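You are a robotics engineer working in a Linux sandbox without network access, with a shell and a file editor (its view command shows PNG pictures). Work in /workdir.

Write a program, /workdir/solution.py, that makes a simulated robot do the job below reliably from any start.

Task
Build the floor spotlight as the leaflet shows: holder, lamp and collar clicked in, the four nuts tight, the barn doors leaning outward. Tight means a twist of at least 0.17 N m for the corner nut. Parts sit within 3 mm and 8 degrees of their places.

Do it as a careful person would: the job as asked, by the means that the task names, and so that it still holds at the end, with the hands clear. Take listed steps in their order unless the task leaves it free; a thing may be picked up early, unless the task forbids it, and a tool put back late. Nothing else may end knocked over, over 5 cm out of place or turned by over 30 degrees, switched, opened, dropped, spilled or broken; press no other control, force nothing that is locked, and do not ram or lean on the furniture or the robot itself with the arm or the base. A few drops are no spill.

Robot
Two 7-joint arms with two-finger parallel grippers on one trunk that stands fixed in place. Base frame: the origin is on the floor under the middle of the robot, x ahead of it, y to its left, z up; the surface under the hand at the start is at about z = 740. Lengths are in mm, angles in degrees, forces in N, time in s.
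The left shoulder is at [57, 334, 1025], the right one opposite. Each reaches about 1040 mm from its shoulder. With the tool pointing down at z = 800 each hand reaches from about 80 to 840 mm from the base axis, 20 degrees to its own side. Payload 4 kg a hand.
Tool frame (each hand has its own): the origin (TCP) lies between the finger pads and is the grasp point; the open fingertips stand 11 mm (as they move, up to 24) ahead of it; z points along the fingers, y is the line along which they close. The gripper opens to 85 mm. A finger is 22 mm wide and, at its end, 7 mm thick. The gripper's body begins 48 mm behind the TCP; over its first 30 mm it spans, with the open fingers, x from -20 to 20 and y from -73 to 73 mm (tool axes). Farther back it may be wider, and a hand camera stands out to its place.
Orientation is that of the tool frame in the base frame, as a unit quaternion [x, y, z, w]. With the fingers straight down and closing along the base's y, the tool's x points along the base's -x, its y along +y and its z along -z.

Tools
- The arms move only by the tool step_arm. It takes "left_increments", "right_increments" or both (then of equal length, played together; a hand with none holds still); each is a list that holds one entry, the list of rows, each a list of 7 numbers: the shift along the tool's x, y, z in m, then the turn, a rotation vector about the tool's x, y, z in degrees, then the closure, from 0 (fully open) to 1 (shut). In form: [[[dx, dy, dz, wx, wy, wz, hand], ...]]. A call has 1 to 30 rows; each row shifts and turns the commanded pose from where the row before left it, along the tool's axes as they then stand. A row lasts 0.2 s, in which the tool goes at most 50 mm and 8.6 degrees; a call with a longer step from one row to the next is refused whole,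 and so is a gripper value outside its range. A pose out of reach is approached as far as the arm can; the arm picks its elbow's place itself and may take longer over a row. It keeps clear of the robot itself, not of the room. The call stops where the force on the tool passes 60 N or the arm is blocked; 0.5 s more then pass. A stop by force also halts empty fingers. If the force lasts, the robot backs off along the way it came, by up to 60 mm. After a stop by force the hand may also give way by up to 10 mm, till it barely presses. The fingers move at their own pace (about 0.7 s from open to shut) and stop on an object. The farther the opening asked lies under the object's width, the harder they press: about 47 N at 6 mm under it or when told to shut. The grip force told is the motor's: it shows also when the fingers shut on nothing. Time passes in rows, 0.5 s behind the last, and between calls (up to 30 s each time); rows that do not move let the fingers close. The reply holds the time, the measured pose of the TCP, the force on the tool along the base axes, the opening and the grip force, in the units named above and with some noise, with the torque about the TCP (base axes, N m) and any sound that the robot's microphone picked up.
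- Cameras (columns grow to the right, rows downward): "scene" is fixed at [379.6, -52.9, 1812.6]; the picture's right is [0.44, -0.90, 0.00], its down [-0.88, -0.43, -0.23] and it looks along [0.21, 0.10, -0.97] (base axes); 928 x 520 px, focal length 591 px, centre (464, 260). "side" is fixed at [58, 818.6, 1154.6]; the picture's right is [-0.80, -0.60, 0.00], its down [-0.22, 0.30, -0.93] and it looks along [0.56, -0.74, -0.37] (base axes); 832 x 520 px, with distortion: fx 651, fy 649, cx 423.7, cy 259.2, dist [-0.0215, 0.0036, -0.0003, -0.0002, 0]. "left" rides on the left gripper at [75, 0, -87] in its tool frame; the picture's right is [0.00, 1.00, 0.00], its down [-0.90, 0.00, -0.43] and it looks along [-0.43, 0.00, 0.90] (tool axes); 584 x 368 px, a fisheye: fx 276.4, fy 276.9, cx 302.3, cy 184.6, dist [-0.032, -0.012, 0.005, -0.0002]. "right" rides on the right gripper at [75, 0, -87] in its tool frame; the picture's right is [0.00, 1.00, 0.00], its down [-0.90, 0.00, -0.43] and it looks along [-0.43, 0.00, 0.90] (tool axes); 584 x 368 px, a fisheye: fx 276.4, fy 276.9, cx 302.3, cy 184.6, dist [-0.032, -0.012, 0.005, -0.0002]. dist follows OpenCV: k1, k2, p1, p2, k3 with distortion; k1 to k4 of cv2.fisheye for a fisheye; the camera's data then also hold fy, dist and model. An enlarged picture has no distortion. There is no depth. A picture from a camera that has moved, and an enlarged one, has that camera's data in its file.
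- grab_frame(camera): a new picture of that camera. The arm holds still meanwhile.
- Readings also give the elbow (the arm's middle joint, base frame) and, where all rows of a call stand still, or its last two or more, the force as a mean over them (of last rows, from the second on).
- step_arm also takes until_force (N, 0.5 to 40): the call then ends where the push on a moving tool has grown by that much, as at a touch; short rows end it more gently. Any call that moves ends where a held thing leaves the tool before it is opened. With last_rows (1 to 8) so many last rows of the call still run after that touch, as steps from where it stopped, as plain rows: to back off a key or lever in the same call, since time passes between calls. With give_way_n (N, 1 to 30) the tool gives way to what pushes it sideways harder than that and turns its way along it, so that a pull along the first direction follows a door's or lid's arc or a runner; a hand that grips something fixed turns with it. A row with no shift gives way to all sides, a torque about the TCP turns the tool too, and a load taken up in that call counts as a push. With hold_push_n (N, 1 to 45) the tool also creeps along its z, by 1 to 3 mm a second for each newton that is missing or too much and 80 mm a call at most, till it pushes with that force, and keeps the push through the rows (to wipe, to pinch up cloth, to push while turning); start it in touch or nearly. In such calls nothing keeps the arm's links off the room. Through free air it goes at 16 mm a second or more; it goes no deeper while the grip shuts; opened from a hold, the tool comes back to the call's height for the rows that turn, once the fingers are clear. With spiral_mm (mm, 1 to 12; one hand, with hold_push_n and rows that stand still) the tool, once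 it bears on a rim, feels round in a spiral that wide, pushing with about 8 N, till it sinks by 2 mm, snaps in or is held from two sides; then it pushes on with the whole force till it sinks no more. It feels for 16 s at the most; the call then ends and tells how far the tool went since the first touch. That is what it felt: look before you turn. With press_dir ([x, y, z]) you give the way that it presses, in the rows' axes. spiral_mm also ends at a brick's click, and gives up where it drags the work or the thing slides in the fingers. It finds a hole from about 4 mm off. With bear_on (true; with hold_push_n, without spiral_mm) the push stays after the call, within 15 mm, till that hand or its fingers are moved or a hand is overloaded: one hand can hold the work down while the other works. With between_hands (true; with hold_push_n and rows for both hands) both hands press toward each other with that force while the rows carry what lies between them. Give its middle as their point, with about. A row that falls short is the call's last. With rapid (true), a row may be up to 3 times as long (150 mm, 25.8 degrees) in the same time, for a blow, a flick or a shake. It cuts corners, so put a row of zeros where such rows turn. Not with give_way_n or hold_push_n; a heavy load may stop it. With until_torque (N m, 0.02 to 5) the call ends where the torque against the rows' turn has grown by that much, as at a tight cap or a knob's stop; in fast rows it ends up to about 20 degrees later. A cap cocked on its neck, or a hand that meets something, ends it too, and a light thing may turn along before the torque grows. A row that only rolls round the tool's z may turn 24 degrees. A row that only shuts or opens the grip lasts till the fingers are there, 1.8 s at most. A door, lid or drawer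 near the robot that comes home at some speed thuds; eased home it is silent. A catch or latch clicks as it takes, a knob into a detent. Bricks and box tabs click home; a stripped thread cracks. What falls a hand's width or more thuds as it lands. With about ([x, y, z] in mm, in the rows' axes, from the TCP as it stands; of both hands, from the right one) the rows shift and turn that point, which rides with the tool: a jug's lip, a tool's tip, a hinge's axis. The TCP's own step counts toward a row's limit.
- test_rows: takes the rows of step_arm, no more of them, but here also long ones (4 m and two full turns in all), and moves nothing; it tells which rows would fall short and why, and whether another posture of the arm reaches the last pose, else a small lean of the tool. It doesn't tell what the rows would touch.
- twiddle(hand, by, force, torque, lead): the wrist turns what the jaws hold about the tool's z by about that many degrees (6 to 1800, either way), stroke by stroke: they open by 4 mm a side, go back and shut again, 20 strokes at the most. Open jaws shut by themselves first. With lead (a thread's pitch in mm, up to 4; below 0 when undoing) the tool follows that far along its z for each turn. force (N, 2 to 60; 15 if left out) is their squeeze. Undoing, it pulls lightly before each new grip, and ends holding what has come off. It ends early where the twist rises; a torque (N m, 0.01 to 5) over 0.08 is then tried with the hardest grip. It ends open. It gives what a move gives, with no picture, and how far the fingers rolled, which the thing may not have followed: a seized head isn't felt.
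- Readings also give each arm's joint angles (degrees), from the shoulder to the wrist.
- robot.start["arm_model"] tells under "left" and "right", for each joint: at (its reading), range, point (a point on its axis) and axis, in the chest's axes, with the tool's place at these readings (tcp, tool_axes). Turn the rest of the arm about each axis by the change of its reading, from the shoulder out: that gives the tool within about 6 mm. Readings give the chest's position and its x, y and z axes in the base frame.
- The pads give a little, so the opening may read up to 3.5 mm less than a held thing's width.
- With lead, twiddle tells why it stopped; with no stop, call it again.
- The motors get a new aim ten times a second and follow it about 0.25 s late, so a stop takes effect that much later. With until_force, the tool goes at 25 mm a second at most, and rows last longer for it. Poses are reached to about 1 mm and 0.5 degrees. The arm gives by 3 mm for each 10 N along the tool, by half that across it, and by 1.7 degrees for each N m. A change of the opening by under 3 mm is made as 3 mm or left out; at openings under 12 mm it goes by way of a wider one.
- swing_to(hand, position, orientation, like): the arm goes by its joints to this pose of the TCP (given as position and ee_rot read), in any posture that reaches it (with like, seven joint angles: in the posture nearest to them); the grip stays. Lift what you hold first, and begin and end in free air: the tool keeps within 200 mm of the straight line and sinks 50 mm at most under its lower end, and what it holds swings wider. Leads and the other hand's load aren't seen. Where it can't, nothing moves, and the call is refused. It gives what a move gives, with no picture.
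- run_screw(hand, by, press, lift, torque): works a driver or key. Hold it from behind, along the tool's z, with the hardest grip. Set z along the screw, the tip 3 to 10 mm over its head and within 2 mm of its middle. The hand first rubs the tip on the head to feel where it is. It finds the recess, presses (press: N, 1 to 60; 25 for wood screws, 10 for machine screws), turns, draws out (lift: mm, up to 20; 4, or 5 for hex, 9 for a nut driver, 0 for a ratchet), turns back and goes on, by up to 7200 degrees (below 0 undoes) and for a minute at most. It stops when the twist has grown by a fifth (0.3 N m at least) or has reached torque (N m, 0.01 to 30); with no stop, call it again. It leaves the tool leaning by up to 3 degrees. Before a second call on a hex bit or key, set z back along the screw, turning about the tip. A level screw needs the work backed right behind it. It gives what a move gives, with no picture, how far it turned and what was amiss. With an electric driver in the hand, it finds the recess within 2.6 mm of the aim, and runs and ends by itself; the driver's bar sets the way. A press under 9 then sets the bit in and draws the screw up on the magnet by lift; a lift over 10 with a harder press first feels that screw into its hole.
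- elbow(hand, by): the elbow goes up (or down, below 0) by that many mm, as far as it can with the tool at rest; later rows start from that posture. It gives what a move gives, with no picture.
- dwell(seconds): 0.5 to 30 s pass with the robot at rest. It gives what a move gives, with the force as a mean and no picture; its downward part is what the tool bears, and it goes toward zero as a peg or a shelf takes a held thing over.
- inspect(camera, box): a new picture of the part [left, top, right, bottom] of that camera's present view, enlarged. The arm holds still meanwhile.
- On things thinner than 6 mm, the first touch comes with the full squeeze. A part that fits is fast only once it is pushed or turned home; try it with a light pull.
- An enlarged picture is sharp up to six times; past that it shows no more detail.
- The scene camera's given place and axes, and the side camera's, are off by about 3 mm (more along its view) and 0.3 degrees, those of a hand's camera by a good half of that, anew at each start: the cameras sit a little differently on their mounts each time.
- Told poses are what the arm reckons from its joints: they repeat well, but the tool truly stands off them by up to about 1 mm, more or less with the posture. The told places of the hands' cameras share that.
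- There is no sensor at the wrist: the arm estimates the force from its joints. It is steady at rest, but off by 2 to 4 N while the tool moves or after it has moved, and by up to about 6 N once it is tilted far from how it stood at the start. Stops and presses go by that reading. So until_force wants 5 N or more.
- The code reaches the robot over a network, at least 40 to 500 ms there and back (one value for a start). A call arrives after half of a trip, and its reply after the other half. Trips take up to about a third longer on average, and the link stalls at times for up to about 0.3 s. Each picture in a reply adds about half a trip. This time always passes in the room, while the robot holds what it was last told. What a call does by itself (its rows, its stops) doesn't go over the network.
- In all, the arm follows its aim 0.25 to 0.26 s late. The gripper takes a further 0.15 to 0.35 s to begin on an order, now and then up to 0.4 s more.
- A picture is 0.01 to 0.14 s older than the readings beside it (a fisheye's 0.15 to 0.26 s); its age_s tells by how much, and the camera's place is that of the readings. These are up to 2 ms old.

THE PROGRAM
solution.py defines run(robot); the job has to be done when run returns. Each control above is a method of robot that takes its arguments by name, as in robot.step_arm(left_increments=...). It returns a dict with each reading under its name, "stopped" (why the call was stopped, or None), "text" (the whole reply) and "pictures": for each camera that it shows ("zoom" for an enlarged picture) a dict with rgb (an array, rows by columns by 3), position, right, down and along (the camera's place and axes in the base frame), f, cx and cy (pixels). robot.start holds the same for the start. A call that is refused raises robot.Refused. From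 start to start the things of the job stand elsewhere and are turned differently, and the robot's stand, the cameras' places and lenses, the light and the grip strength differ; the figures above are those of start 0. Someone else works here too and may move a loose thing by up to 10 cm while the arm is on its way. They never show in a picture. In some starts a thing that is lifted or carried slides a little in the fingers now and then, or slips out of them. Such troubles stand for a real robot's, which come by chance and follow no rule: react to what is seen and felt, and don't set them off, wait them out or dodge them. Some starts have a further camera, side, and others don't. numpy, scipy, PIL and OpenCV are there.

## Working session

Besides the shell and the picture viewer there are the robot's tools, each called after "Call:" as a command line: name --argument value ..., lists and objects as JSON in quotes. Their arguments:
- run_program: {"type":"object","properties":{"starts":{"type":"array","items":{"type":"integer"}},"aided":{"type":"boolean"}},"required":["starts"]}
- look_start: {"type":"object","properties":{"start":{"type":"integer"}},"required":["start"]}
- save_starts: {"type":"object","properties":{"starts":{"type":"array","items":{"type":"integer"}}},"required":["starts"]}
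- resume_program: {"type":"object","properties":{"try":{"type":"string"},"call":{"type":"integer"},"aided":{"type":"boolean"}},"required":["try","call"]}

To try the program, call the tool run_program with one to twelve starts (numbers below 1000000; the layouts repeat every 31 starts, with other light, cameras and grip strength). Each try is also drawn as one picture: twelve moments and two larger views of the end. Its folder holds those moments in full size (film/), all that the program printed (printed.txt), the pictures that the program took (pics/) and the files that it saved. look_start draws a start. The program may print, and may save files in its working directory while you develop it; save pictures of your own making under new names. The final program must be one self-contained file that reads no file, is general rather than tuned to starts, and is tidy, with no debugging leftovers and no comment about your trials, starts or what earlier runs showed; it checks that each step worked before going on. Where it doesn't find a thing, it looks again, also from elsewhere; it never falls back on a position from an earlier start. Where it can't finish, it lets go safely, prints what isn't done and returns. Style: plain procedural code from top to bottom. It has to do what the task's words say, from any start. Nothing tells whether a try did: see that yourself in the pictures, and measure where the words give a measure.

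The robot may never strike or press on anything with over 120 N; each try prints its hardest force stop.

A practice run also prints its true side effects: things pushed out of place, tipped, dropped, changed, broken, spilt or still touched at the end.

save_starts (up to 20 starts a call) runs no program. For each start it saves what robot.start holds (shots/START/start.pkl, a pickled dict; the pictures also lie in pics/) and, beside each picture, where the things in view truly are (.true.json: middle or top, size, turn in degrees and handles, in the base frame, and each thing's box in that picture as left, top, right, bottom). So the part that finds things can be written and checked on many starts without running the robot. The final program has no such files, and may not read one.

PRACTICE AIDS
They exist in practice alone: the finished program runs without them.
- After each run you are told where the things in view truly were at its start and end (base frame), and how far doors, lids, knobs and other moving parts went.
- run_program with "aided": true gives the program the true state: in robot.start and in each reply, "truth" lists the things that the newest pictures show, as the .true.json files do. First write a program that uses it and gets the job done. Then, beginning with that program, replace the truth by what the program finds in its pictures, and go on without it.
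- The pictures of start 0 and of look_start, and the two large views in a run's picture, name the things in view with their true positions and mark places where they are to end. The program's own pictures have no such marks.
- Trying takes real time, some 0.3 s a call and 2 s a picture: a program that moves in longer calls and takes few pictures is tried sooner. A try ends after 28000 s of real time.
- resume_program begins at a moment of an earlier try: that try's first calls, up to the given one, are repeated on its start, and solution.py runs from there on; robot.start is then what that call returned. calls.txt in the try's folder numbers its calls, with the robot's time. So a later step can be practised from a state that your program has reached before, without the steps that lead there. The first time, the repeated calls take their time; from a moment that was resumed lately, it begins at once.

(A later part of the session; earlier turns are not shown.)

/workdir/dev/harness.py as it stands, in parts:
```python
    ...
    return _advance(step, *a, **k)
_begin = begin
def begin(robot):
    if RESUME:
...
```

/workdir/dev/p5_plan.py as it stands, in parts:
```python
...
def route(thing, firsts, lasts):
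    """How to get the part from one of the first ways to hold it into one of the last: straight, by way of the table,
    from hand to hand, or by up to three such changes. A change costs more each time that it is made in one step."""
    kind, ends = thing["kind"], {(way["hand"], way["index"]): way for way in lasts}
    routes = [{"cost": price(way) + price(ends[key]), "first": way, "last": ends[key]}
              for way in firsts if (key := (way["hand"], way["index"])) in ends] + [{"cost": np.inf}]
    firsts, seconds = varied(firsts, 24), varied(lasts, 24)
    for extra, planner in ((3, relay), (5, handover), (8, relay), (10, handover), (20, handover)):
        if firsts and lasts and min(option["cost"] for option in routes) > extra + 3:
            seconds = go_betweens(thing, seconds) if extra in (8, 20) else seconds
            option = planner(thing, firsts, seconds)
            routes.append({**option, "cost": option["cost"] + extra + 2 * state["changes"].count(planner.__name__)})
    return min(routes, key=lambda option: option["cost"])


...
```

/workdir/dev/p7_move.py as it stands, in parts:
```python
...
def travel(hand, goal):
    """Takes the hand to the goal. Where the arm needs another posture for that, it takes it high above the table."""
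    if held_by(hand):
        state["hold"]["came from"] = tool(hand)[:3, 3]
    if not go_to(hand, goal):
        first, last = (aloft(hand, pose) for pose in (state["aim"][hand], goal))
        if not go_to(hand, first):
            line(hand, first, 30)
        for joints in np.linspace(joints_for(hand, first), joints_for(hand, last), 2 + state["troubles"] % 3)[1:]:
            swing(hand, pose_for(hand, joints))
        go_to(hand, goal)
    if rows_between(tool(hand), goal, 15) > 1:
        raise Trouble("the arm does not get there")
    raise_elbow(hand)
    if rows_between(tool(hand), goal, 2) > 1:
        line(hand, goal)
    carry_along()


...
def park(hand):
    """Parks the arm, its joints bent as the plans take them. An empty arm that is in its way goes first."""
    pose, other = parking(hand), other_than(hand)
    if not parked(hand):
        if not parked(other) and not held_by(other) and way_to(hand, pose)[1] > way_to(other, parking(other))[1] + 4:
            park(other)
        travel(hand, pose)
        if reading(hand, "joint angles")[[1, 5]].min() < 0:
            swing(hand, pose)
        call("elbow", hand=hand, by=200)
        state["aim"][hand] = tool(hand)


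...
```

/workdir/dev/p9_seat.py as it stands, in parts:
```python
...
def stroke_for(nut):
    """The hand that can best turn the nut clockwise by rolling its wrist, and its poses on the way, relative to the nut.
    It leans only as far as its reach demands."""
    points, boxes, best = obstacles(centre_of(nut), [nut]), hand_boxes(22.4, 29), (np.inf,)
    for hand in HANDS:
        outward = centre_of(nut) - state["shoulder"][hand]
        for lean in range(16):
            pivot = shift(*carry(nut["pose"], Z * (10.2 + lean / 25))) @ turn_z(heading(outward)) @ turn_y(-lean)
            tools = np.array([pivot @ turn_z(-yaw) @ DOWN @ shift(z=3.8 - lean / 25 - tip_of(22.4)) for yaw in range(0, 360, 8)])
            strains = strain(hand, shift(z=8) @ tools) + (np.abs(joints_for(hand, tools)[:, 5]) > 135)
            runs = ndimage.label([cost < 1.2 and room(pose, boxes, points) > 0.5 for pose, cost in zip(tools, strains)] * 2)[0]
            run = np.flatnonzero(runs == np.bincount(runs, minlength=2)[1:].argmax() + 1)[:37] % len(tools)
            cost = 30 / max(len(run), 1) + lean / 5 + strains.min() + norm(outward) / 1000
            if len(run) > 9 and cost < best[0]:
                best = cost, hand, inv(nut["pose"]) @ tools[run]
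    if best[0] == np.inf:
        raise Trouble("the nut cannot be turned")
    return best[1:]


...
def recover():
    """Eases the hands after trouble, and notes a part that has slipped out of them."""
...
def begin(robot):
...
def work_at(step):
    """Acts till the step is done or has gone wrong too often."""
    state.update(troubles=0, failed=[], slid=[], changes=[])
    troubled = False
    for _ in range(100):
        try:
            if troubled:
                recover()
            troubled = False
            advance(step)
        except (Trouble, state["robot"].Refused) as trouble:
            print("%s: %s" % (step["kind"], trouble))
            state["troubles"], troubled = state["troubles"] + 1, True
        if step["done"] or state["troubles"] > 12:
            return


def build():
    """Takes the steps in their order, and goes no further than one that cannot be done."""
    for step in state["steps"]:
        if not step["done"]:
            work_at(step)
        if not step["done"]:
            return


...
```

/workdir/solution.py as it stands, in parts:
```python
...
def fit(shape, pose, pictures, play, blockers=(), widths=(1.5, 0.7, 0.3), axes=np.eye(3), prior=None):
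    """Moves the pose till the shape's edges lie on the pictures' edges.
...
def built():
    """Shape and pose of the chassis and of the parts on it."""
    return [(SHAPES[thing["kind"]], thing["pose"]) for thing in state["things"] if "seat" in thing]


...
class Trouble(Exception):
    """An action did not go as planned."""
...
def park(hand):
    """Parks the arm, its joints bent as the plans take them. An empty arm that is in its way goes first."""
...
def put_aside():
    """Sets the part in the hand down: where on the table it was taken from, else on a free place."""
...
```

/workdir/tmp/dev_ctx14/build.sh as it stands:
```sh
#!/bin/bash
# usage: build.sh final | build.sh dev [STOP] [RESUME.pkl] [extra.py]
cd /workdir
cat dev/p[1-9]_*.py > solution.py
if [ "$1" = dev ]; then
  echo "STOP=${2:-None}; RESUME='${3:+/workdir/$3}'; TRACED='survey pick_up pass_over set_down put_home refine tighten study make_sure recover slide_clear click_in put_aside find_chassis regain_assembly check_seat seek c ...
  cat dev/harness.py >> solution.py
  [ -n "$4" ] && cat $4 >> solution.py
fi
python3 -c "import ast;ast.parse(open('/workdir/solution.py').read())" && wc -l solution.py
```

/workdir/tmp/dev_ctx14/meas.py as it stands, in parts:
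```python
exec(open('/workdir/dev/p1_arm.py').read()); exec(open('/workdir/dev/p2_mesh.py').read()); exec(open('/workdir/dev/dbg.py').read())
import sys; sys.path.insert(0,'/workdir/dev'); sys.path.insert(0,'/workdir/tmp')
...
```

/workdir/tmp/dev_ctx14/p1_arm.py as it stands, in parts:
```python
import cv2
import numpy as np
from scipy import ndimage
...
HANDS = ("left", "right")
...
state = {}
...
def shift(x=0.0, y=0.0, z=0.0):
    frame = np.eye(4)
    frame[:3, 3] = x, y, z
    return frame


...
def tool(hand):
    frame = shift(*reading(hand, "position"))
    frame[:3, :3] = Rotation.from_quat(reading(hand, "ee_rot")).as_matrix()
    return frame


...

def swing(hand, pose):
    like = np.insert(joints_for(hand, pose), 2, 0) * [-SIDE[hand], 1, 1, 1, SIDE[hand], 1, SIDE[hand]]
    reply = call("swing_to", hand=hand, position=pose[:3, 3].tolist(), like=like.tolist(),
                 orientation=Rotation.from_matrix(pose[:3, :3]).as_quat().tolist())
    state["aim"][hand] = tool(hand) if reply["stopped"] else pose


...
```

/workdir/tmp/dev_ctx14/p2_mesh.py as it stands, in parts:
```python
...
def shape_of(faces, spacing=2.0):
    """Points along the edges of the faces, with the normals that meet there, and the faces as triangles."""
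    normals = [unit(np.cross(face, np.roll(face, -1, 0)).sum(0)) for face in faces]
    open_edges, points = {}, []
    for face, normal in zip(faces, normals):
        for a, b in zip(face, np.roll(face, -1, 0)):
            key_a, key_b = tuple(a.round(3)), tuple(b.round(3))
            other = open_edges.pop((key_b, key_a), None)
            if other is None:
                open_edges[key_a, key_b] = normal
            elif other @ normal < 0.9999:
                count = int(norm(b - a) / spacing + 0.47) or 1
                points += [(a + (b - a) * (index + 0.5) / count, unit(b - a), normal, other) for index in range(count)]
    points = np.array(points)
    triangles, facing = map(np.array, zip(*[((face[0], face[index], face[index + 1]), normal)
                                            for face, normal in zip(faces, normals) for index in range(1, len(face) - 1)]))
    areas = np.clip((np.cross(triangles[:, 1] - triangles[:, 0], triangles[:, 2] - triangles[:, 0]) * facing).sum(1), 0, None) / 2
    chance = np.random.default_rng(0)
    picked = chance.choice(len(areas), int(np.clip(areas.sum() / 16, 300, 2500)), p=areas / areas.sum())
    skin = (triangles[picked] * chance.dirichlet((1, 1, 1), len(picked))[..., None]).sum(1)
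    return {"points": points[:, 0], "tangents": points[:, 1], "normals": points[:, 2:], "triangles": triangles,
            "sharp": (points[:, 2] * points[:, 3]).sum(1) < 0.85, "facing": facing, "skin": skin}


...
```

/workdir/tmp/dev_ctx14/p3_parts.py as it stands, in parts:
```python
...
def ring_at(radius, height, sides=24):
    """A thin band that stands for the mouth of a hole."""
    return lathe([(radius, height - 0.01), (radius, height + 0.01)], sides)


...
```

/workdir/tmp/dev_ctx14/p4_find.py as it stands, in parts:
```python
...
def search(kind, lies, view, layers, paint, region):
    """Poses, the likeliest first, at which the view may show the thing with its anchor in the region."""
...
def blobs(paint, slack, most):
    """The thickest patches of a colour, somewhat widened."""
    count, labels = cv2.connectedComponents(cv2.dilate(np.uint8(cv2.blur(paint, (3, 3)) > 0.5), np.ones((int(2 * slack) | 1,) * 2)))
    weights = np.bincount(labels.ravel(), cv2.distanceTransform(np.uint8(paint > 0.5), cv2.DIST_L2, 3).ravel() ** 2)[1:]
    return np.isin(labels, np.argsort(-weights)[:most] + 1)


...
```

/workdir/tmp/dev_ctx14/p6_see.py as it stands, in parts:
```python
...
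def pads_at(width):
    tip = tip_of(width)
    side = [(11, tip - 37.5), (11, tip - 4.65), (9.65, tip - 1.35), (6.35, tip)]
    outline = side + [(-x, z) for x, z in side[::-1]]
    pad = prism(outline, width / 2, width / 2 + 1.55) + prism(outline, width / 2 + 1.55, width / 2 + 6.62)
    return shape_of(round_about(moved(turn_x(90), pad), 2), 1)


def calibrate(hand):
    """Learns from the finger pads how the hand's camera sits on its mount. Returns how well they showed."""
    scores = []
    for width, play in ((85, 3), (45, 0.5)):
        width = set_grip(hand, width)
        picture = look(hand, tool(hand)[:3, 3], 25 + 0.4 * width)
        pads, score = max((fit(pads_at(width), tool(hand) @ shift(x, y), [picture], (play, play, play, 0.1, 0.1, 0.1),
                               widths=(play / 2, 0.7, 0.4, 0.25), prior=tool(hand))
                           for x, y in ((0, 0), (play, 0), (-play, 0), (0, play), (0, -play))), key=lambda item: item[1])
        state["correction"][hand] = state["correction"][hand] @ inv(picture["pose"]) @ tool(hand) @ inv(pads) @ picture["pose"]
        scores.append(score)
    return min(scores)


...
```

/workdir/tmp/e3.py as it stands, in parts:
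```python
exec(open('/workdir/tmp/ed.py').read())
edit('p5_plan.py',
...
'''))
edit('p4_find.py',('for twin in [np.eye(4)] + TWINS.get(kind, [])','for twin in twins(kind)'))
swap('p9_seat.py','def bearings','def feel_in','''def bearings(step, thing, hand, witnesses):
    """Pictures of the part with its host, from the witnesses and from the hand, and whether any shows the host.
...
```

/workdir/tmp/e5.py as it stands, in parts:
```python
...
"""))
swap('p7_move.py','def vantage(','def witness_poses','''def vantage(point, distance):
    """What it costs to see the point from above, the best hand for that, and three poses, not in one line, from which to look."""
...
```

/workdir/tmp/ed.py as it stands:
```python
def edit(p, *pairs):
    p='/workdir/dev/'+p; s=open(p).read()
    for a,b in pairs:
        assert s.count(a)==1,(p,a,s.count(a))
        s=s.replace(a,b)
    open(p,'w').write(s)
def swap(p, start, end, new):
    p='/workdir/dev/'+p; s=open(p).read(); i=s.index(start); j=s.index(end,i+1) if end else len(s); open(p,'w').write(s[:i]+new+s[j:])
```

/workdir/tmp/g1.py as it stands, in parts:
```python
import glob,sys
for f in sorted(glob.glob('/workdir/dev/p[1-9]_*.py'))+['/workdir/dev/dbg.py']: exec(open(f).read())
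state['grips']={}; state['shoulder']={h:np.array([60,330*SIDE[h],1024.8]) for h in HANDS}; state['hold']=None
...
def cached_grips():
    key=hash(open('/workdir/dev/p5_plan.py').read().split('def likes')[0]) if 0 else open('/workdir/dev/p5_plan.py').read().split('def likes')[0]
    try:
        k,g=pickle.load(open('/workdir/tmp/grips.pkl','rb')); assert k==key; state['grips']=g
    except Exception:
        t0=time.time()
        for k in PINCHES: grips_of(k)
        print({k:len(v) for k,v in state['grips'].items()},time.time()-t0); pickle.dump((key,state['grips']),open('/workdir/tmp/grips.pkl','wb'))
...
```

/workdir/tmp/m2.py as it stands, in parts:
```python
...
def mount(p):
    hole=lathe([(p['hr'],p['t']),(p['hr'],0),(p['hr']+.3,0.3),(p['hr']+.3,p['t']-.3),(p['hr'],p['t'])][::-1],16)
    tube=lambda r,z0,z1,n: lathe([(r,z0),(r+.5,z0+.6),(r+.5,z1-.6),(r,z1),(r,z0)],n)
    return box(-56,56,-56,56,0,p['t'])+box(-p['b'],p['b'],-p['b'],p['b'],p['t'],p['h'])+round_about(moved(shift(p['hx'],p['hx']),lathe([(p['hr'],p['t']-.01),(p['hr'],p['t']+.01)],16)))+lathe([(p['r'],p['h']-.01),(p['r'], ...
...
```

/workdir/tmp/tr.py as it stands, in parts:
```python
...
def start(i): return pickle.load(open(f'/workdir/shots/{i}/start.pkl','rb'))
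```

```bash
cd /workdir && cat > tmp/e8.py <<'E'
exec(open('/workdir/tmp/ed.py').read())
edit('p1_arm.py',('import cv2\n','''"""Builds the floor spotlight as its leaflet shows.

Every part is known by a model of its edges. The parts are found in the scene camera's pictures and measured again from
nearby with the hands' cameras. For each step a grip is planned that takes the part to its seat, by way of the table
or of the other hand if need be. The part is felt into its seat, and then checked by sight, by its click or by its twist.
"""
import cv2
'''))
edit('p6_see.py',
('''sits on its mount. Returns how well they showed."""
    scores = []
''','''sits on its mount."""
'''),
('''        pads, score = max((fit(pads_at(width), tool(hand) @ shift(x, y), [picture], (play, play, play, 0.1, 0.1, 0.1),
                               widths=(play / 2, 0.7, 0.4, 0.25), prior=tool(hand))
                           for x, y in ((0, 0), (play, 0), (-play, 0), (0, play), (0, -play))), key=lambda item: item[1])
''','''        sights = [fit(pads_at(width), tool(hand) @ shift(x, y), [picture], (play, play, play, 0.1, 0.1, 0.1),
                      widths=(play / 2, 0.7, 0.4, 0.25), prior=tool(hand))
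                  for x, y in ((0, 0), (play, 0), (-play, 0), (0, play), (0, -play))]
        pads = max(sights, key=lambda sight: sight[1])[0]
'''),
('''        scores.append(score)
    return min(scores)
''',''))
swap('p9_seat.py','def build():',None,'''def finish():
    """Sets down what is still in a hand, and takes both hands clear."""
    for attempt in range(3):
        try:
            if attempt:
                recover()
            if state["hold"]:
                put_aside()
            for hand in HANDS:
                park(hand)
            return
        except (Trouble, state["robot"].Refused) as trouble:
            print(trouble)


def run(robot):
    """Takes the steps in their order, and goes no further than one that cannot be done."""
    try:
        begin(robot)
        for step in state["steps"]:
            work_at(step)
    except (Trouble, robot.Refused) as trouble:
        print(trouble)
    finish()
    left = [step["kind"] for step in state["steps"] if not step["done"]]
    print("Not done: " + ", ".join(left) if left else "The spotlight is built.")
''')
edit('p9_seat.py',
('''        if step["done"] or state["troubles"] > 12:
            return
''','''        if step["done"]:
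            return
        if state["troubles"] > 12:
            break
    raise Trouble("the %s could not be fitted" % step["kind"])
'''))
edit('harness.py',('_begin = begin\n','''_work_at = work_at
def work_at(step):
    if not step["done"]: _work_at(step)
_begin = begin
'''))
E
python3 tmp/e8.py
cat > dev/unused.py <<'E'
import ast,builtins,symtable,re
src=open('/workdir/solution.py').read(); tree=ast.parse(src)
top=set()
for n in tree.body:
    if isinstance(n,(ast.FunctionDef,ast.ClassDef)):
        if n.name in top: print('dup',n.name)
        top.add(n.name)
    elif isinstance(n,ast.Assign): top|={x.id for t in n.targets for x in ast.walk(t) if isinstance(x,ast.Name)}
    elif isinstance(n,(ast.Import,ast.ImportFrom)): top|={a.asname or a.name for a in n.names}
used=set()
def walk(t,path):
    for s in t.get_symbols():
        if s.is_referenced() and (s.is_global() or t.get_type()=='module'):
            used.add(s.get_name())
            if s.get_name() not in top and not hasattr(builtins,s.get_name()) and t.get_type()!='module': print('undefined',path,s.get_name())
    for c in t.get_children(): walk(c,path+[c.get_name()])
walk(symtable.symtable(src,'s','exec'),[])
print('unused',top-used)
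for f in tree.body:
    if isinstance(f,ast.FunctionDef):
        st={x.id for x in ast.walk(f) if isinstance(x,ast.Name) and isinstance(x.ctx,ast.Store)}|{a.arg for a in f.args.args}; ld={x.id for x in ast.walk(f) if isinstance(x,ast.Name) and isinstance(x.ctx,ast.Load)}
        if st-ld-{'_'}: print('unused local',f.name,st-ld-{'_'})
        if st&top: print('shadows',f.name,st&top)
E
dev/build.sh final; python3 dev/unused.py
```

```text
2510 solution.py
unused {'CHORD', 'CHORD_NORMAL', 'painted', 'run'}
shadows joints_for {'swing'}
shadows pose_for {'swing'}
shadows strain {'swing'}
shadows shape_of {'facing'}
shadows kind_of {'loose'}
unused local blobs {'count'}
unused local route {'kind'}
shadows stroke_for {'run'}
```

```bash
cd /workdir && cat > tmp/e8.py <<'E'
exec(open('/workdir/tmp/ed.py').read())
edit('p4_find.py',('''    count, labels = cv2.connectedComponents(cv2.dilate(np.uint8(cv2.blur(paint, (3, 3)) > 0.5), np.ones((int(2 * slack) | 1,) * 2)))
''','''    patches = cv2.dilate(np.uint8(cv2.blur(paint, (3, 3)) > 0.5), np.ones((int(2 * slack) | 1,) * 2))
    labels = cv2.connectedComponents(patches)[1]
'''))
edit('p5_plan.py',('''    kind, ends = thing["kind"], {(way''','''    ends = {(way'''))
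edit('p1_arm.py',('def swing(hand','def swing_to(hand'))
edit('p7_move.py',('swing(hand, pose_for','swing_to(hand, pose_for'),('swing(hand, pose)','swing_to(hand, pose)'))
edit('p2_mesh.py',('''    triangles, facing = map(np.array, zip(*[((face[0], face[index], face[index + 1]), normal)
                                            for face, normal in zip(faces, normals) for index in range(1, len(face) - 1)]))
    areas = np.clip((np.cross(triangles[:, 1] - triangles[:, 0], triangles[:, 2] - triangles[:, 0]) * facing).sum(1), 0, None) / 2
''','''    fans = [((face[0], face[index], face[index + 1]), normal)
            for face, normal in zip(faces, normals) for index in range(1, len(face) - 1)]
    triangles, outward = map(np.array, zip(*fans))
    spans = np.cross(triangles[:, 1] - triangles[:, 0], triangles[:, 2] - triangles[:, 0])
    areas = np.clip((spans * outward).sum(1), 0, None) / 2
'''),('"facing": facing','"facing": outward'))
edit('p9_seat.py',('''            run = np.flatnonzero(runs''','''            longest = np.flatnonzero(runs'''),('max(len(run), 1)','max(len(longest), 1)'),('if len(run) > 9','if len(longest) > 9'),('tools[run]','tools[longest]'))
E
python3 tmp/e8.py
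cat > dev/wrap.py <<'E'
"""Wraps long lines of the dev files in place and checks that the syntax tree is unchanged."""
import ast,glob,io,re,textwrap,tokenize
W=120
def norm(src):
    t=ast.parse(src)
    for n in ast.walk(t):
        if isinstance(n,ast.Expr) and isinstance(n.value,ast.Constant): n.value.value=' '.join(n.value.value.split())
    return ast.dump(t)
def docs(src):
    def f(m):
        if max(map(len,m.group(0).split('\n')))<=W: return m.group(0)
        return '\n\n'.join(textwrap.fill(' '.join(p.split()),W,initial_indent=m.group(1),subsequent_indent=m.group(1),break_on_hyphens=False) for p in m.group(0).split('\n\n'))
    return re.sub(r'^( *)""".*?"""',f,src,flags=re.M|re.S)
PEN={'for':0,'if':2,'else':2,'or':2,'and':3,',':4,'+':6,'-':6,'&':6,'@':9,'*':10,'in':14,'>':12,'<':12,'/':12}
def breaks(text):
    out=[]; stack=[]; prev=None
    for t in tokenize.generate_tokens(io.StringIO(text+'\n').readline):
        if t.start[0]>1: break
        c=t.start[1]
        if prev is not None and text[c-1:c]==' ':
            if prev.string==',' and t.string not in ')]}': out.append((c,PEN[','],tuple(stack)))
            elif t.string in PEN and text[t.end[1]:t.end[1]+1]==' ': out.append((c,PEN[t.string],tuple(stack)))
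        if t.string in ('(','[','{'): stack.append(c)
        if t.string in (')',']','}'): stack.pop()
        prev=t
    return out
def lay(text,ind):
    B=breaks(text); head=text.endswith(':'); eq=re.search(r' [-+|&]?= ',text); best=[1e9,None]
    def go(start,col,cols,lines,cost):
        if cost>=best[0]: return
        if col+len(text)-start<=W: best[:]=cost,lines+[' '*col+text[start:]]; return
        if len(lines)>4: return
        for c,pen,stack in B:
            if c<=start: continue
            end=col+c-start-1+(0 if stack else 2)
            if end>W: break
            cc=dict(cols); cc.update({s:col+s-start for s in stack if s>=start})
            new=cc[stack[-1]]+1 if stack else ind+(8 if head else 4)
            if stack and head and new==ind+4: new+=4
            extra=pen+5*len(stack)+(0 if stack else 7+(25 if text[c-2]==',' else 0))+max(0,new-40)/6+max(0,60-end)/8
            go(c,new,cc,lines+[' '*col+text[start:c-1]+('' if stack else ' \\')],cost+12+extra)
    go(0,ind,{},[],0)
    return best[1]
for p in sorted(glob.glob('/workdir/dev/p[1-9]_*.py')):
    old=open(p).read(); src=docs(old); L=src.split('\n'); spans=[]; first=None
    for t in tokenize.generate_tokens(io.StringIO(src).readline):
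        if t.type==tokenize.NEWLINE: spans.append((first,t.end[0])); first=None
        elif first is None and t.type not in (tokenize.NL,tokenize.COMMENT,tokenize.INDENT,tokenize.DEDENT): first=t.start[0]-1
    for a,b in spans[::-1]:
        if max(map(len,L[a:b]))<=W: continue
        text=' '.join(l.strip().rstrip('\\').strip() for l in L[a:b]); new=lay(text,len(L[a])-len(L[a].lstrip())) if b-a<=3 else None
        if new is None or any(l.endswith(', \\') for l in new): print(p[-12:],a+1,'\n'.join(l for l in L[a:b] if len(l)>W or b-a<=3))
        else: L[a:b]=new
    src='\n'.join(L); assert norm(src)==norm(old); open(p,'w').write(src)
E
rm -rf tmp/dev_pre_wrap; cp -r dev tmp/dev_pre_wrap; python3 dev/wrap.py
```

```text
/p3_parts.py 52     "mount": box(-56, 56, -56, 56, 0, 7.8) + box(-28.8, 28.8, -28.8, 28.8, 7.8, 13.7) + ring_at(24.1, 13.7, 32) + ring_at(24.1, 0, 32)
v/p5_plan.py 82     "collar": both_ends(8, 24.6, (9, 15)) + [((side * 36, 0, 24.6), Y, -Z, (10,)) for side in (-1, 1)] + [((0, 0, 14), Y, X, (10,))],
```

```bash
cd /workdir && cat > tmp/e8.py <<'E'
exec(open('/workdir/tmp/ed.py').read())
edit('p3_parts.py',('''13.7) + ring_at(24.1, 13.7, 32) + ring_at(24.1, 0, 32)
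    + round_about''','''13.7) + ring_at(24.1, 13.7, 32)
    + ring_at(24.1, 0, 32) + round_about'''))
edit('p5_plan.py',('''for side in (-1, 1)] + [((0, 0, 14), Y, X, (10,))],''','''for side in (-1, 1)]
    + [((0, 0, 14), Y, X, (10,))],'''))
E
python3 tmp/e8.py; for f in dev/p[1-9]_*.py; do diff tmp/dev_pre_wrap/$(basename $f) $f | grep "^>" | cut -c3-; done | head -330
```

```text
nearby with the hands' cameras. For each step a grip is planned that takes the part to its seat, by way of the table or
of the other hand if need be. The part is felt into its seat, and then checked by sight, by its click or by its twist.
    """Swing and lift of the shoulder, bend of the elbow, and roll, pitch and spin of the wrist, with the elbow straight
    up. A wrist out of reach gives a bend of 0. The pitch is below 0 only where the roll would be too great."""
    return placed(pose, state["shoulder"][hand] + UPPER_ARM * upper[:, 2]
                  + FOREARM * fore[:, 2] + WRIST_TO_TCP * pose[:3, 2])
    margins = np.stack([(swing * SIDE[hand] + 70) / 20, (lift - 3) / 15,
                        (bend - 12) / 20, (138 - bend) / 22, (150 - np.abs(roll)) / 60,
    return np.where((margins > 0).all(0), (np.clip(1 - margins, 0, None) ** 2).sum(0)
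                    + np.maximum(np.abs(spin) - 135, 0) / 10, np.inf)
    return {hand + "_increments": [[np.r_[step[:3, 3] / 1000, turn_vector(step), state["closure"][hand]].tolist()
                                    for step in steps]]}
    return "every row is in reach" \
        in call("test_rows", **rows_for(hand, [state["aim"][hand], *poses[::-1 - len(poses) // 30][::-1]]))["text"]
    """Plays the poses as rows, and keeps the pose that the arm aims at in step with its readings. Returns the last
    reply."""
    first[3:] = actual + min((wrap(wrist - actual) for wrist in (first[3:], first[3:] * (1, -1, 1) + (180, 0, 180))),
                             key=norm)
    found = np.take_along_axis(np.clip(place, -steps, steps),
                               best, 1) / np.where(np.abs(scale) < 1e-3, 1, scale)[:, None]
                found, strength, sideways = measure_edges(picture,
                                                          points, shape["tangents"][chosen] @ pose[:3, :3].T, 3 * width)
    "mount": box(-56, 56, -56, 56, 0, 7.8) + box(-28.8, 28.8, -28.8, 28.8, 7.8, 13.7) + ring_at(24.1, 13.7, 32)
    + ring_at(24.1, 0, 32) + round_about(moved(shift(STUD, STUD), ring_at(3.9, 7.8, 12))),
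        paint = carry(turn_y(28.2), [(-1, side + 8 * np.cos(angle), 46 + 8 * np.sin(angle))
                                     for side in (-148, 158) for angle in range(9)])
    return {**shape, "paint": paint,
            "anchor": bare[norm(bare - ((78, 62, 8) if kind == "chassis" else bare.mean(0))).argmin()]}
    it the part stays till it is pushed or screwed home; push: the height and the opening of the fingers that click it
    in; sag: how far the part may tilt in its seat; snug: whether its hole has to be felt for in a spiral."""
    return [{"kind": kind, "host": host, "seat": turn_z(yaw) @ seat,
             "entry": entry, "proud": proud, "push": push, "sag": sag, "snug": snug} for yaw in yaws]
    """The pictures of one camera, laid together as if it looked straight down on that part of the table, or of a higher
    level."""
    return {"image": image, "pose": shift(*eye) @ turn_x(180), "f": (eye[2] - level) / grain, "grain": grain,
            "lift": level - TABLE, "centre": np.array([eye[0] - low[0], high[1] - eye[1]]) / grain, "fits": {}}
    return np.max([np.prod([np.clip(1 - np.maximum(low - tint, tint - high) / soft, 0, 1) for tint,
                            (low, high), soft in zip(tints, ranges, (0.15, 0.06, 0.05))], 0) for ranges in colour], 0)
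    return [np.clip(doubled @ np.float32((np.cos(angle), np.sin(angle))) / (power + 1e-9),
                    0, 1) ** 2 * power / (power + 0.05 ** 2) for angle in np.arange(8) * np.pi / 4]
                scores = scores_at(shape, shift(*at_height(view, middle, anchor[2]) - anchor) @ lie,
                                   view, stack, offsets, aspects)
                found += [(scores[index], here[index], anchor, lie)
                          for index in np.argsort(-scores)[:1 + 150 // len(lies)]]
    """The share of the thing's edges found, less for want of its colour. The more edges, the less the colour
    matters."""
    return score * sample(paint, spots[None]).mean() ** min(0.5, 1 - score) * (min(1, narrow / 16)
                                                                               if kind == "leaf" else 1) ** 0.5
    """How far points, each standing for that area, reach in one direction. What sticks out over a long edge is left
    out."""
    table = ndimage.binary_fill_holes(labels == np.bincount(labels[top:bottom, left:right].ravel(),
                                                            minlength=2)[1:].argmax() + 1)
    inside, rim = (np.argwhere(mask)[:, ::-1] * (1, -1) * view["grain"] + at_height(view, np.zeros(2), TABLE)[:2]
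                   for mask in (table, rim))
    return np.array([cv2.pointPolygonTest(state["table"], (float(place[0]), float(place[1])), True)
                     for place in places])
    """The pixels that a known thing accounts for. Parts may lie on the bare wooden things and, above the table, on what
    is built."""
    return [{"kind": "panel rack", "pose": pose}] + [ {"kind": "plain panel" if rank < 2 else "louvred panel",
                                                       "pose": poses[index]} for rank, index in enumerate(order)]
    """Rough poses for the things of that kind. A second picture, from elsewhere, can tell height and which way up a
    thing is."""
        poses[index] = (likely_poses(shape, pose, second[-1], (), np.c_[ray, np.cross(ray, Z) / 20, Z], 32, 0)
                        + [pose])[0]
        poses += [pose @ shift(z=2 * middle_of(shape)[2]) @ turn_y(180)
                  for pose in poses[:4] if kind not in (*FLAT, "mount")]
    bare, whole = (sum(len(visible_edges(shape, pose, picture, blockers, 5000)) for picture in pictures)
                   for blockers in (others, ()))
    faults = (resting(kind, pose)
              - pose)[2, 3], -inland([carry(pose, middle_of(shape))])[0], shared, (whole - bare) / (whole + 1)
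    return [(pose, score - doubt_about(kind, pose, showing(pictures + second, kind, pose)))
            for pose, score in fitted if score > (0.14 if usual else 0.53)
            and all(kind != other or norm(pose[:3, 3] - place) > 25 for other, place in state["refuted"])]
    """Adds what the free part of the view shows of the things not known: as they are apt to lie or have lain, or lying
    any way."""
                view["fits"][key] = candidates(kind, guesses(kind, wanted, plainly, second, view, layers, paint),
                                               pictures, second, plainly)
            new = stocked_rack(pose, view, tints) if kind == "stocked rack" \
                else [{"kind": kind, "pose": pose, "unsure": bool(least)}]
    """The pixels that show the inside of an outline on the table, widened by the margin, but not the leaflet's
    shadow."""
        shadow = np.int32(project(view,
                                  carry(leaflet["pose"], [(-8, -220, 0), (-8, 220, 0), (900, 320, 0), (900, -320, 0)])))
    points = np.vstack([np.stack(np.meshgrid(*np.linspace(low, high, counts).T), -1).reshape(-1, 3)
                        for low, high in boxes])
    return np.float32(points[(distance < 60) | (distance < 130)
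                             & (share % 3 == 0) | (points[:, 2] > TABLE + 35) & (share % 9 == 0)])
    "collar": both_ends(8, 24.6, (9, 15)) + [((side * 36, 0, 24.6), Y, -Z, (10,)) for side in (-1, 1)]
    + [((0, 0, 14), Y, X, (10,))],
    if not 2 < width < 82.5 or skew > 2 + slant * width \
            or room(frame, hand_boxes(width + 1.2, opening_for(width)), surface(kind)) < 0.4:
    return {"frame": frame, "width": width, "cost": (2 + lever / 10) / min(spreads)
            + askew + 0.4 * (width > 78) + 3 * edgewise}
    """Groups of like frames for the fingertips: at the part's pinches, and close above the table that a flat part lies
    on."""
                yield [pinch @ shift(aside, 0, dip - 11 * abs(np.sin(np.radians(lean)))) @ turn_y(lean)
                       for aside in (0, 3, -3, 6, -6)]
                floor = inv(resting(kind, lie)) @ turn_z(yaw) \
                    @ shift(z=TABLE + 0.5 + 11 * abs(np.sin(np.radians(lean))))
    tips = [grip["frame"] @ shift(*chance.normal((0, 0, tip_of(grip["width"])), (4, 0, 2)))
            @ turn(chance.normal(0, (4, 8, 6))) for grip in chance.choice(grips, 1500)]
    return sum(rows_between(frame, other @ like, 4) < 2 for other in state["failed"]
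               for like in (np.eye(4), turn_z(180)))
    """For each hand and grip that can hold the part at one of the poses and lift it by rise, the best way, cheapest
    first."""
                    best = {"cost": costs[at] + 3 / gaps[at],
                            "hand": hand, "grip": grip, "index": index, "pose": poses[at], "gap": gaps[at]}
MEETING_TURNS = np.array([placed(turn(vector), (0, 0, 0))
                          for vector in Rotation.random(1500, 1).as_rotvec(degrees=True)])
    return [(np.append(spots[at], height), costs[at] - costs.min() + extra)
            for at in kept for height, extra in ((900, 0), (990, 0.5))]
                            + np.where(tools[hand][:, 2, 2] < 0.1,
                                       0.5 * (1 + SIDE[hand] * tools[hand][:, 1, 2]), np.inf) for hand in HANDS)
            if costs[at] < best[0] and all(room(pose, hand_boxes(0, 85), points) > 20
                                           and arm_room(hand, pose, points) > 20 for hand in HANDS
                                           for pose in (tools[hand][at], tools[hand][at] @ shift(z=-80))):
        if len(kept) < most and all(way["hand"] != other["hand"]
                                    or rows_between(way["grip"]["frame"], other["grip"]["frame"], 4) > 2.4
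                                    for other in kept):
    pairs = [(price(first) + price(second), first, second, like) for first in firsts for second in seconds
             if first["hand"] != second["hand"] for like in likes(kind)[::2 if KINDS[kind]["round"] else 1]]
    best, tries, spots = {"cost": np.inf}, 0, [(spot, extra, obstacles(spot, [thing]))
                                               for spot, extra in meeting_spots()]
        if angle_between(first["grip"]["frame"][:3, 2],
                         taken["frame"][:3, 2]) > 55 and (gap := hands_apart(first["grip"], taken)) > 3:
    hopes = np.array([efforts(way["hand"], poses @ way["grip"]["frame"], way["grip"], 40).min() + price(way)
                      for way in ways])
    after = np.min([efforts(way["hand"], poses @ way["grip"]["frame"], way["grip"], 40) + price(way)
                    for way in seconds], 0)
        costs = efforts(first["hand"], held @ first["grip"]["frame"],
                        first["grip"], 40) + after + (drops > SHY + 0.3) * (3 + drops / 5)
    """Ways to hold the part from which the other hand can take it in one of the last ways, with some for each way that
    it may lie."""
    onward = [(way, handover(thing, [way], [last for last in lasts if last["hand"] != way["hand"]][:6])["cost"])
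              for way in chosen]
    """A map, one cell to the mm from that corner on, of how high the things with these points stand, their rims left
    out."""
    """Shifts along the table that take the thing to where it lies freer and in easier reach, with their costs, cheapest
    first. After shifts that were in vain, longer ones in other directions are preferred. In the cage, the way leads
    toward the middle."""
    body, others, corner = carry(thing["pose"],
                                 SHAPES[thing["kind"]]["points"][::4]), all_points([thing]), centre_of(thing)[:2] - 350
    body, middle = carry(thing["pose"],
                         surface(thing["kind"])), carry(thing["pose"], SHAPES[thing["kind"]]["skin"].mean(0))
                low, high = sorted(heights[(np.abs(along) < 11) & (np.abs(side * across - width / 2 - 3)
                                                                   < 5)].max(initial=0) for side in (-1, 1))
                    yield width, (high - low + abs(offset)) / 8 \
                        + abs(width - 12) / 12, shift(z=high) @ spot @ leaning @ shift(z=-tip_of(width))
    """The cheapest way to make one of the shifts with the fingertips pressed on the thing. After trouble, less room
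    will do."""
        options = [(cost + extra + effort, hand, width, start)
                   for width, extra, starts in stances for hand in HANDS if cost + extra < best["cost"]
                   for start, effort in zip(starts, efforts(hand, stroke[[0, -1], None] @ shift(z=2) @ starts,
                                                            {"width": width}, 40).max(0))]
            if total < best["cost"] and all(room(pose, hand_boxes(width, width), points) > gap
                                            and arm_room(hand, pose, points) > 0 for pose in path):
        state["correction"][hand] = state["correction"][hand] \
            @ inv(picture["pose"]) @ tool(hand) @ inv(pads) @ picture["pose"]
    """The poses that best suit the picture's edges, the shape being shifted along the first two axes and turned about
    the third."""
    for angle in np.linspace(-swivel, swivel, 2 * int(np.radians(swivel) * radius_of(shape) / step + 0.7) + 1) \
            if swivel else (0,):
        pixels = np.clip((project(picture, points + shifts[:, None]) + 0.5) * scale,
                         0, np.subtract(image.shape[1::-1], 1)).astype(int)
    return abs(unit(centre_of(thing) - eye) @ thing["pose"][:3, :3] @ FLAT[thing["kind"]]) \
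        if thing["kind"] in FLAT else 1.0
    """The pose at which the pictures show a thing that is thought to be within reach (mm), and the share of its edges
    found. A flat part seen from its edge is not shifted in its plane."""
        fits = [fit(shape, pose @ shift(*normal * off), pictures, (0.02, 0.02, 2, 0.5, 0.5, 0.02),
                    blockers, axes=pose[:3, :3] @ np.c_[X, np.cross(normal, X), normal])
                for off in np.arange(-4.5, 5, 1.5) if abs(off) <= reach]
        fits = [fit(shape, start, pictures, play, blockers, widths, axes, pose if reach < 10 else None)
                for start in starts]
        seen &= ~hidden(carry(inv(other), picture["pose"][:3, 3]),
                        carry(inv(other), rows.reshape(-1, 3)), shape).reshape(seen.shape)
    return np.vstack([carry(tool(hand), hand_points(hand_boxes(0, 85), 4)),
                      *(forearm + 55 * way for way in (X, Y, Z, -X, -Y, -Z))])
    """The way that keeps a load close above the table and the things on it, so that it has not far to fall; None if
    there is none."""
        heights.append(next((high[2, 3] for high, gap in zip(column, gaps_at(hand, column, points)) if gap > 21),
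                            np.inf))
    return through([start] + [placed(pose, (*pose[:2, 3], height)) for pose, height in zip(poses, heights)] + [goal],
                   36)
    """The lowest way to the goal that is clear of the things and of the other arm, or the nearest to that, and what
    room it lacks."""
    points = np.float32(np.vstack([obstacles(start[:3, 3], without),
                                   obstacles(goal[:3, 3], without), arm_points(other_than(hand))]))
    """What it costs to see the point from above, the best hand for that, and three poses, not in one line, from which
    to look."""
                    poses = np.array([outward @ turn_y(-pitch)
                                      @ turn_x(roll) @ turn_z(spin) @ DOWN @ shift(z=-distance / nearness)
                    cost = strain(hand, poses).max() + extra \
                        + abs(lean - 10) / 20 + abs(spin - 180) / 200 + 5 * abs(nearness - 1)
                    if cost < best[0] and all(room(pose, hand_boxes(0, 85), points) > 20
                                              and arm_room(hand, pose, points) > 10
    """Yields two poses from which the free hand sees the part in the other hand from different sides, leaving that room
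    to go down by drop. Each has a clear way to it from where the hand is by then."""
    poses = np.array([shift(*centre) @ turn_z(yaw) @ turn_y(-lean) @ turn_z(spin) @ DOWN @ shift(z=-distance)
                      for yaw in range(0, 360, 15) for lean in (50, 65, 80)
                      for spin in (180, 135, 225) for distance in (170, 240)])
        if cost < 1 and room(pose, hand_boxes(0, 85) * np.float32((1.15, 1.15, 1)),
                             points) > 24 and arm_room(hand, pose, points) > 40:
            unseen = np.any([hidden(carry(inv(other), eye), carry(inv(other), marks), shape)
                             for shape, other in blockers], 0).mean()
            cost += 4 * unseen + 8 * max(0, 0.45
                                         - facing(thing, eye)) + norm(eye - centre) / 250 + SIDE[hand] * pose[1, 2] / 2
    pairs = costs[:, None] + costs + 1 / (norm(np.cross(rays[:, None], rays))
                                          + 0.02) + norm(joints[:, None] - joints) / 120
        thing.update(survey=state["readings"]["time"], unsure=known > 0
                     or thing.get("unsure") or thing["kind"] in ("leaf", "lamp", "mount"))
    places = [np.array([x, y, TABLE]) for y in np.arange(high[1] - 130, low[1], -200)
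              for x in np.arange(low[0] + 130, high[0], 200)]
    pose = max(chassis["pose"] @ likes("chassis"),
               key=lambda pose: sum(lettering(picture, pose) for picture in pictures))
    """Sets a thing to its pose as seen from nearby. The scene camera's error, thus known, is taken off what it saw with
    it."""
    flat = min(angle_between(thing["pose"][2, :3], lie[2, :3])
               for lie in (*KINDS[thing["kind"]]["lies"], np.eye(4))) < 3
        for farther in likely_poses(SHAPES[marker["kind"]], before,
                                    picture, blockers_of(marker), np.eye(3), reach, min(0.6 * reach, 44)):
    picture, mounts = look(hand, carry(state["chassis"]["pose"], Z * 90),
                           105), [mount for mount in of_kind("mount") if "seat" in mount]
    if not assembly_in(scene_part(project(scene, decks()[1]) / scene["image"].shape[1::-1] - 0.17),
                       state["chassis"], 110):
            return {"hand": hand, "thing": thing, "grip": {**grip, "frame": frame},
                    "origin": thing["pose"], "came from": goal[:3, 3]}
        press(hand, [here] * 6 + straight(here, shift(*plan["slide"]) @ here, max(3, norm(plan["slide"]) / 19)),
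              9, until_force=18)
    options = [[shift(*spot) @ resting(kind, turn_z(yaw) @ placed(lie, (0, 0, 0))) for lie in lies
                for yaw in range(0, 360, 30)] for lies in (KINDS[kind]["lies"], [thing["pose"]]) for spot in spots]
    """Brings the free hand near the one that holds a part. Returns that hand with each pose from which it is to
    look."""
        seen, score = locate(host, [picture], 3,
                             (1.5, 1.5, 1.5 if pictures else 0.5, 0.1, 0.1, 0.2 if pictures else 1.5), swivel=0)
    aside = raised(hand, shift(*unit(hover[:3, 0] * (1, 1, 0)) * -65) @ hover,
                   0) if step["kind"] in ("mount", "collar") else None
            or not ways_to_hold(step["kind"], [shift(z=step["proud"]) @ seat_of(step) @ step["like"]],
                                [hold["grip"]], [thing], 0, [hand]):
    """Lowers the part in the hand till it bears on something, and tries a little to one side each time that this is the
    rim. Returns how far it stays above its place."""
        follow(hand, straight(state["aim"][hand], inside, 1.3) + straight(inside, below, max(1.5, depth / 20)),
               until_force=6)
    sagged = [shift(z=step["proud"]) @ seat @ shift(*foot) @ turn_x(-tilt) @ shift(*-foot)
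              for tilt in {0, step["sag"] / 2, step["sag"]}]
    looks_home = norm(off[:2]) < 1.25 * slack and -slack < off[2] < step["proud"] + slack \
        and angle_between(pose[:3, 2], seat[:3, 2]) < 3.5 + step["sag"]
        pose, score = max((pose, score), locate(thing, pictures, 15, (3, 3, 3, 6, 6, 6), slide_axes(hand), 35),
                          key=lambda sight: sight[1])
    way = min(ways, key=lambda way: way["cost"] + way["grip"]["cost"]
              + norm(centre_of(part) - state["shoulder"][way["hand"]]) / 25)
    """The hand that can best turn the nut clockwise by rolling its wrist, and its poses on the way, relative to the
    nut. It leans only as far as its reach demands."""
            tools = np.array([pivot @ turn_z(-yaw) @ DOWN @ shift(z=3.8 - lean / 25 - tip_of(22.4))
                              for yaw in range(0, 360, 8)])
            runs = ndimage.label([cost < 1.2 and room(pose, boxes, points) > 0.5
                                  for pose, cost in zip(tools, strains)] * 2)[0]
    """Rolls the hand through the poses with open fingers, then with the hardest grip. Tells whether the nut adds the
    twist asked for."""
        if len(views) < 3 and not any(hand == other and norm(turn_vector(inv(view) @ goal)) < 35
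                                      for other, view in views):
    state.update(robot=robot, readings=dict(robot.start), things=[],
                 refuted=[], haunts=[], grips={}, hold=None, clicks=0, troubles=0,
    state["steps"] = [{**step, "clicks": sum(bool(other["push"]) for other in STEPS[:index + 1]) * bool(step["push"]),
                       "done": False} for index, step in enumerate(STEPS)]
    state["lenses"] = {"scene": pictures["scene"], **{hand: {**pictures[hand], "mount": inv(tool(hand))
                                                             @ camera_pose(pictures[hand])} for hand in HANDS}}
```

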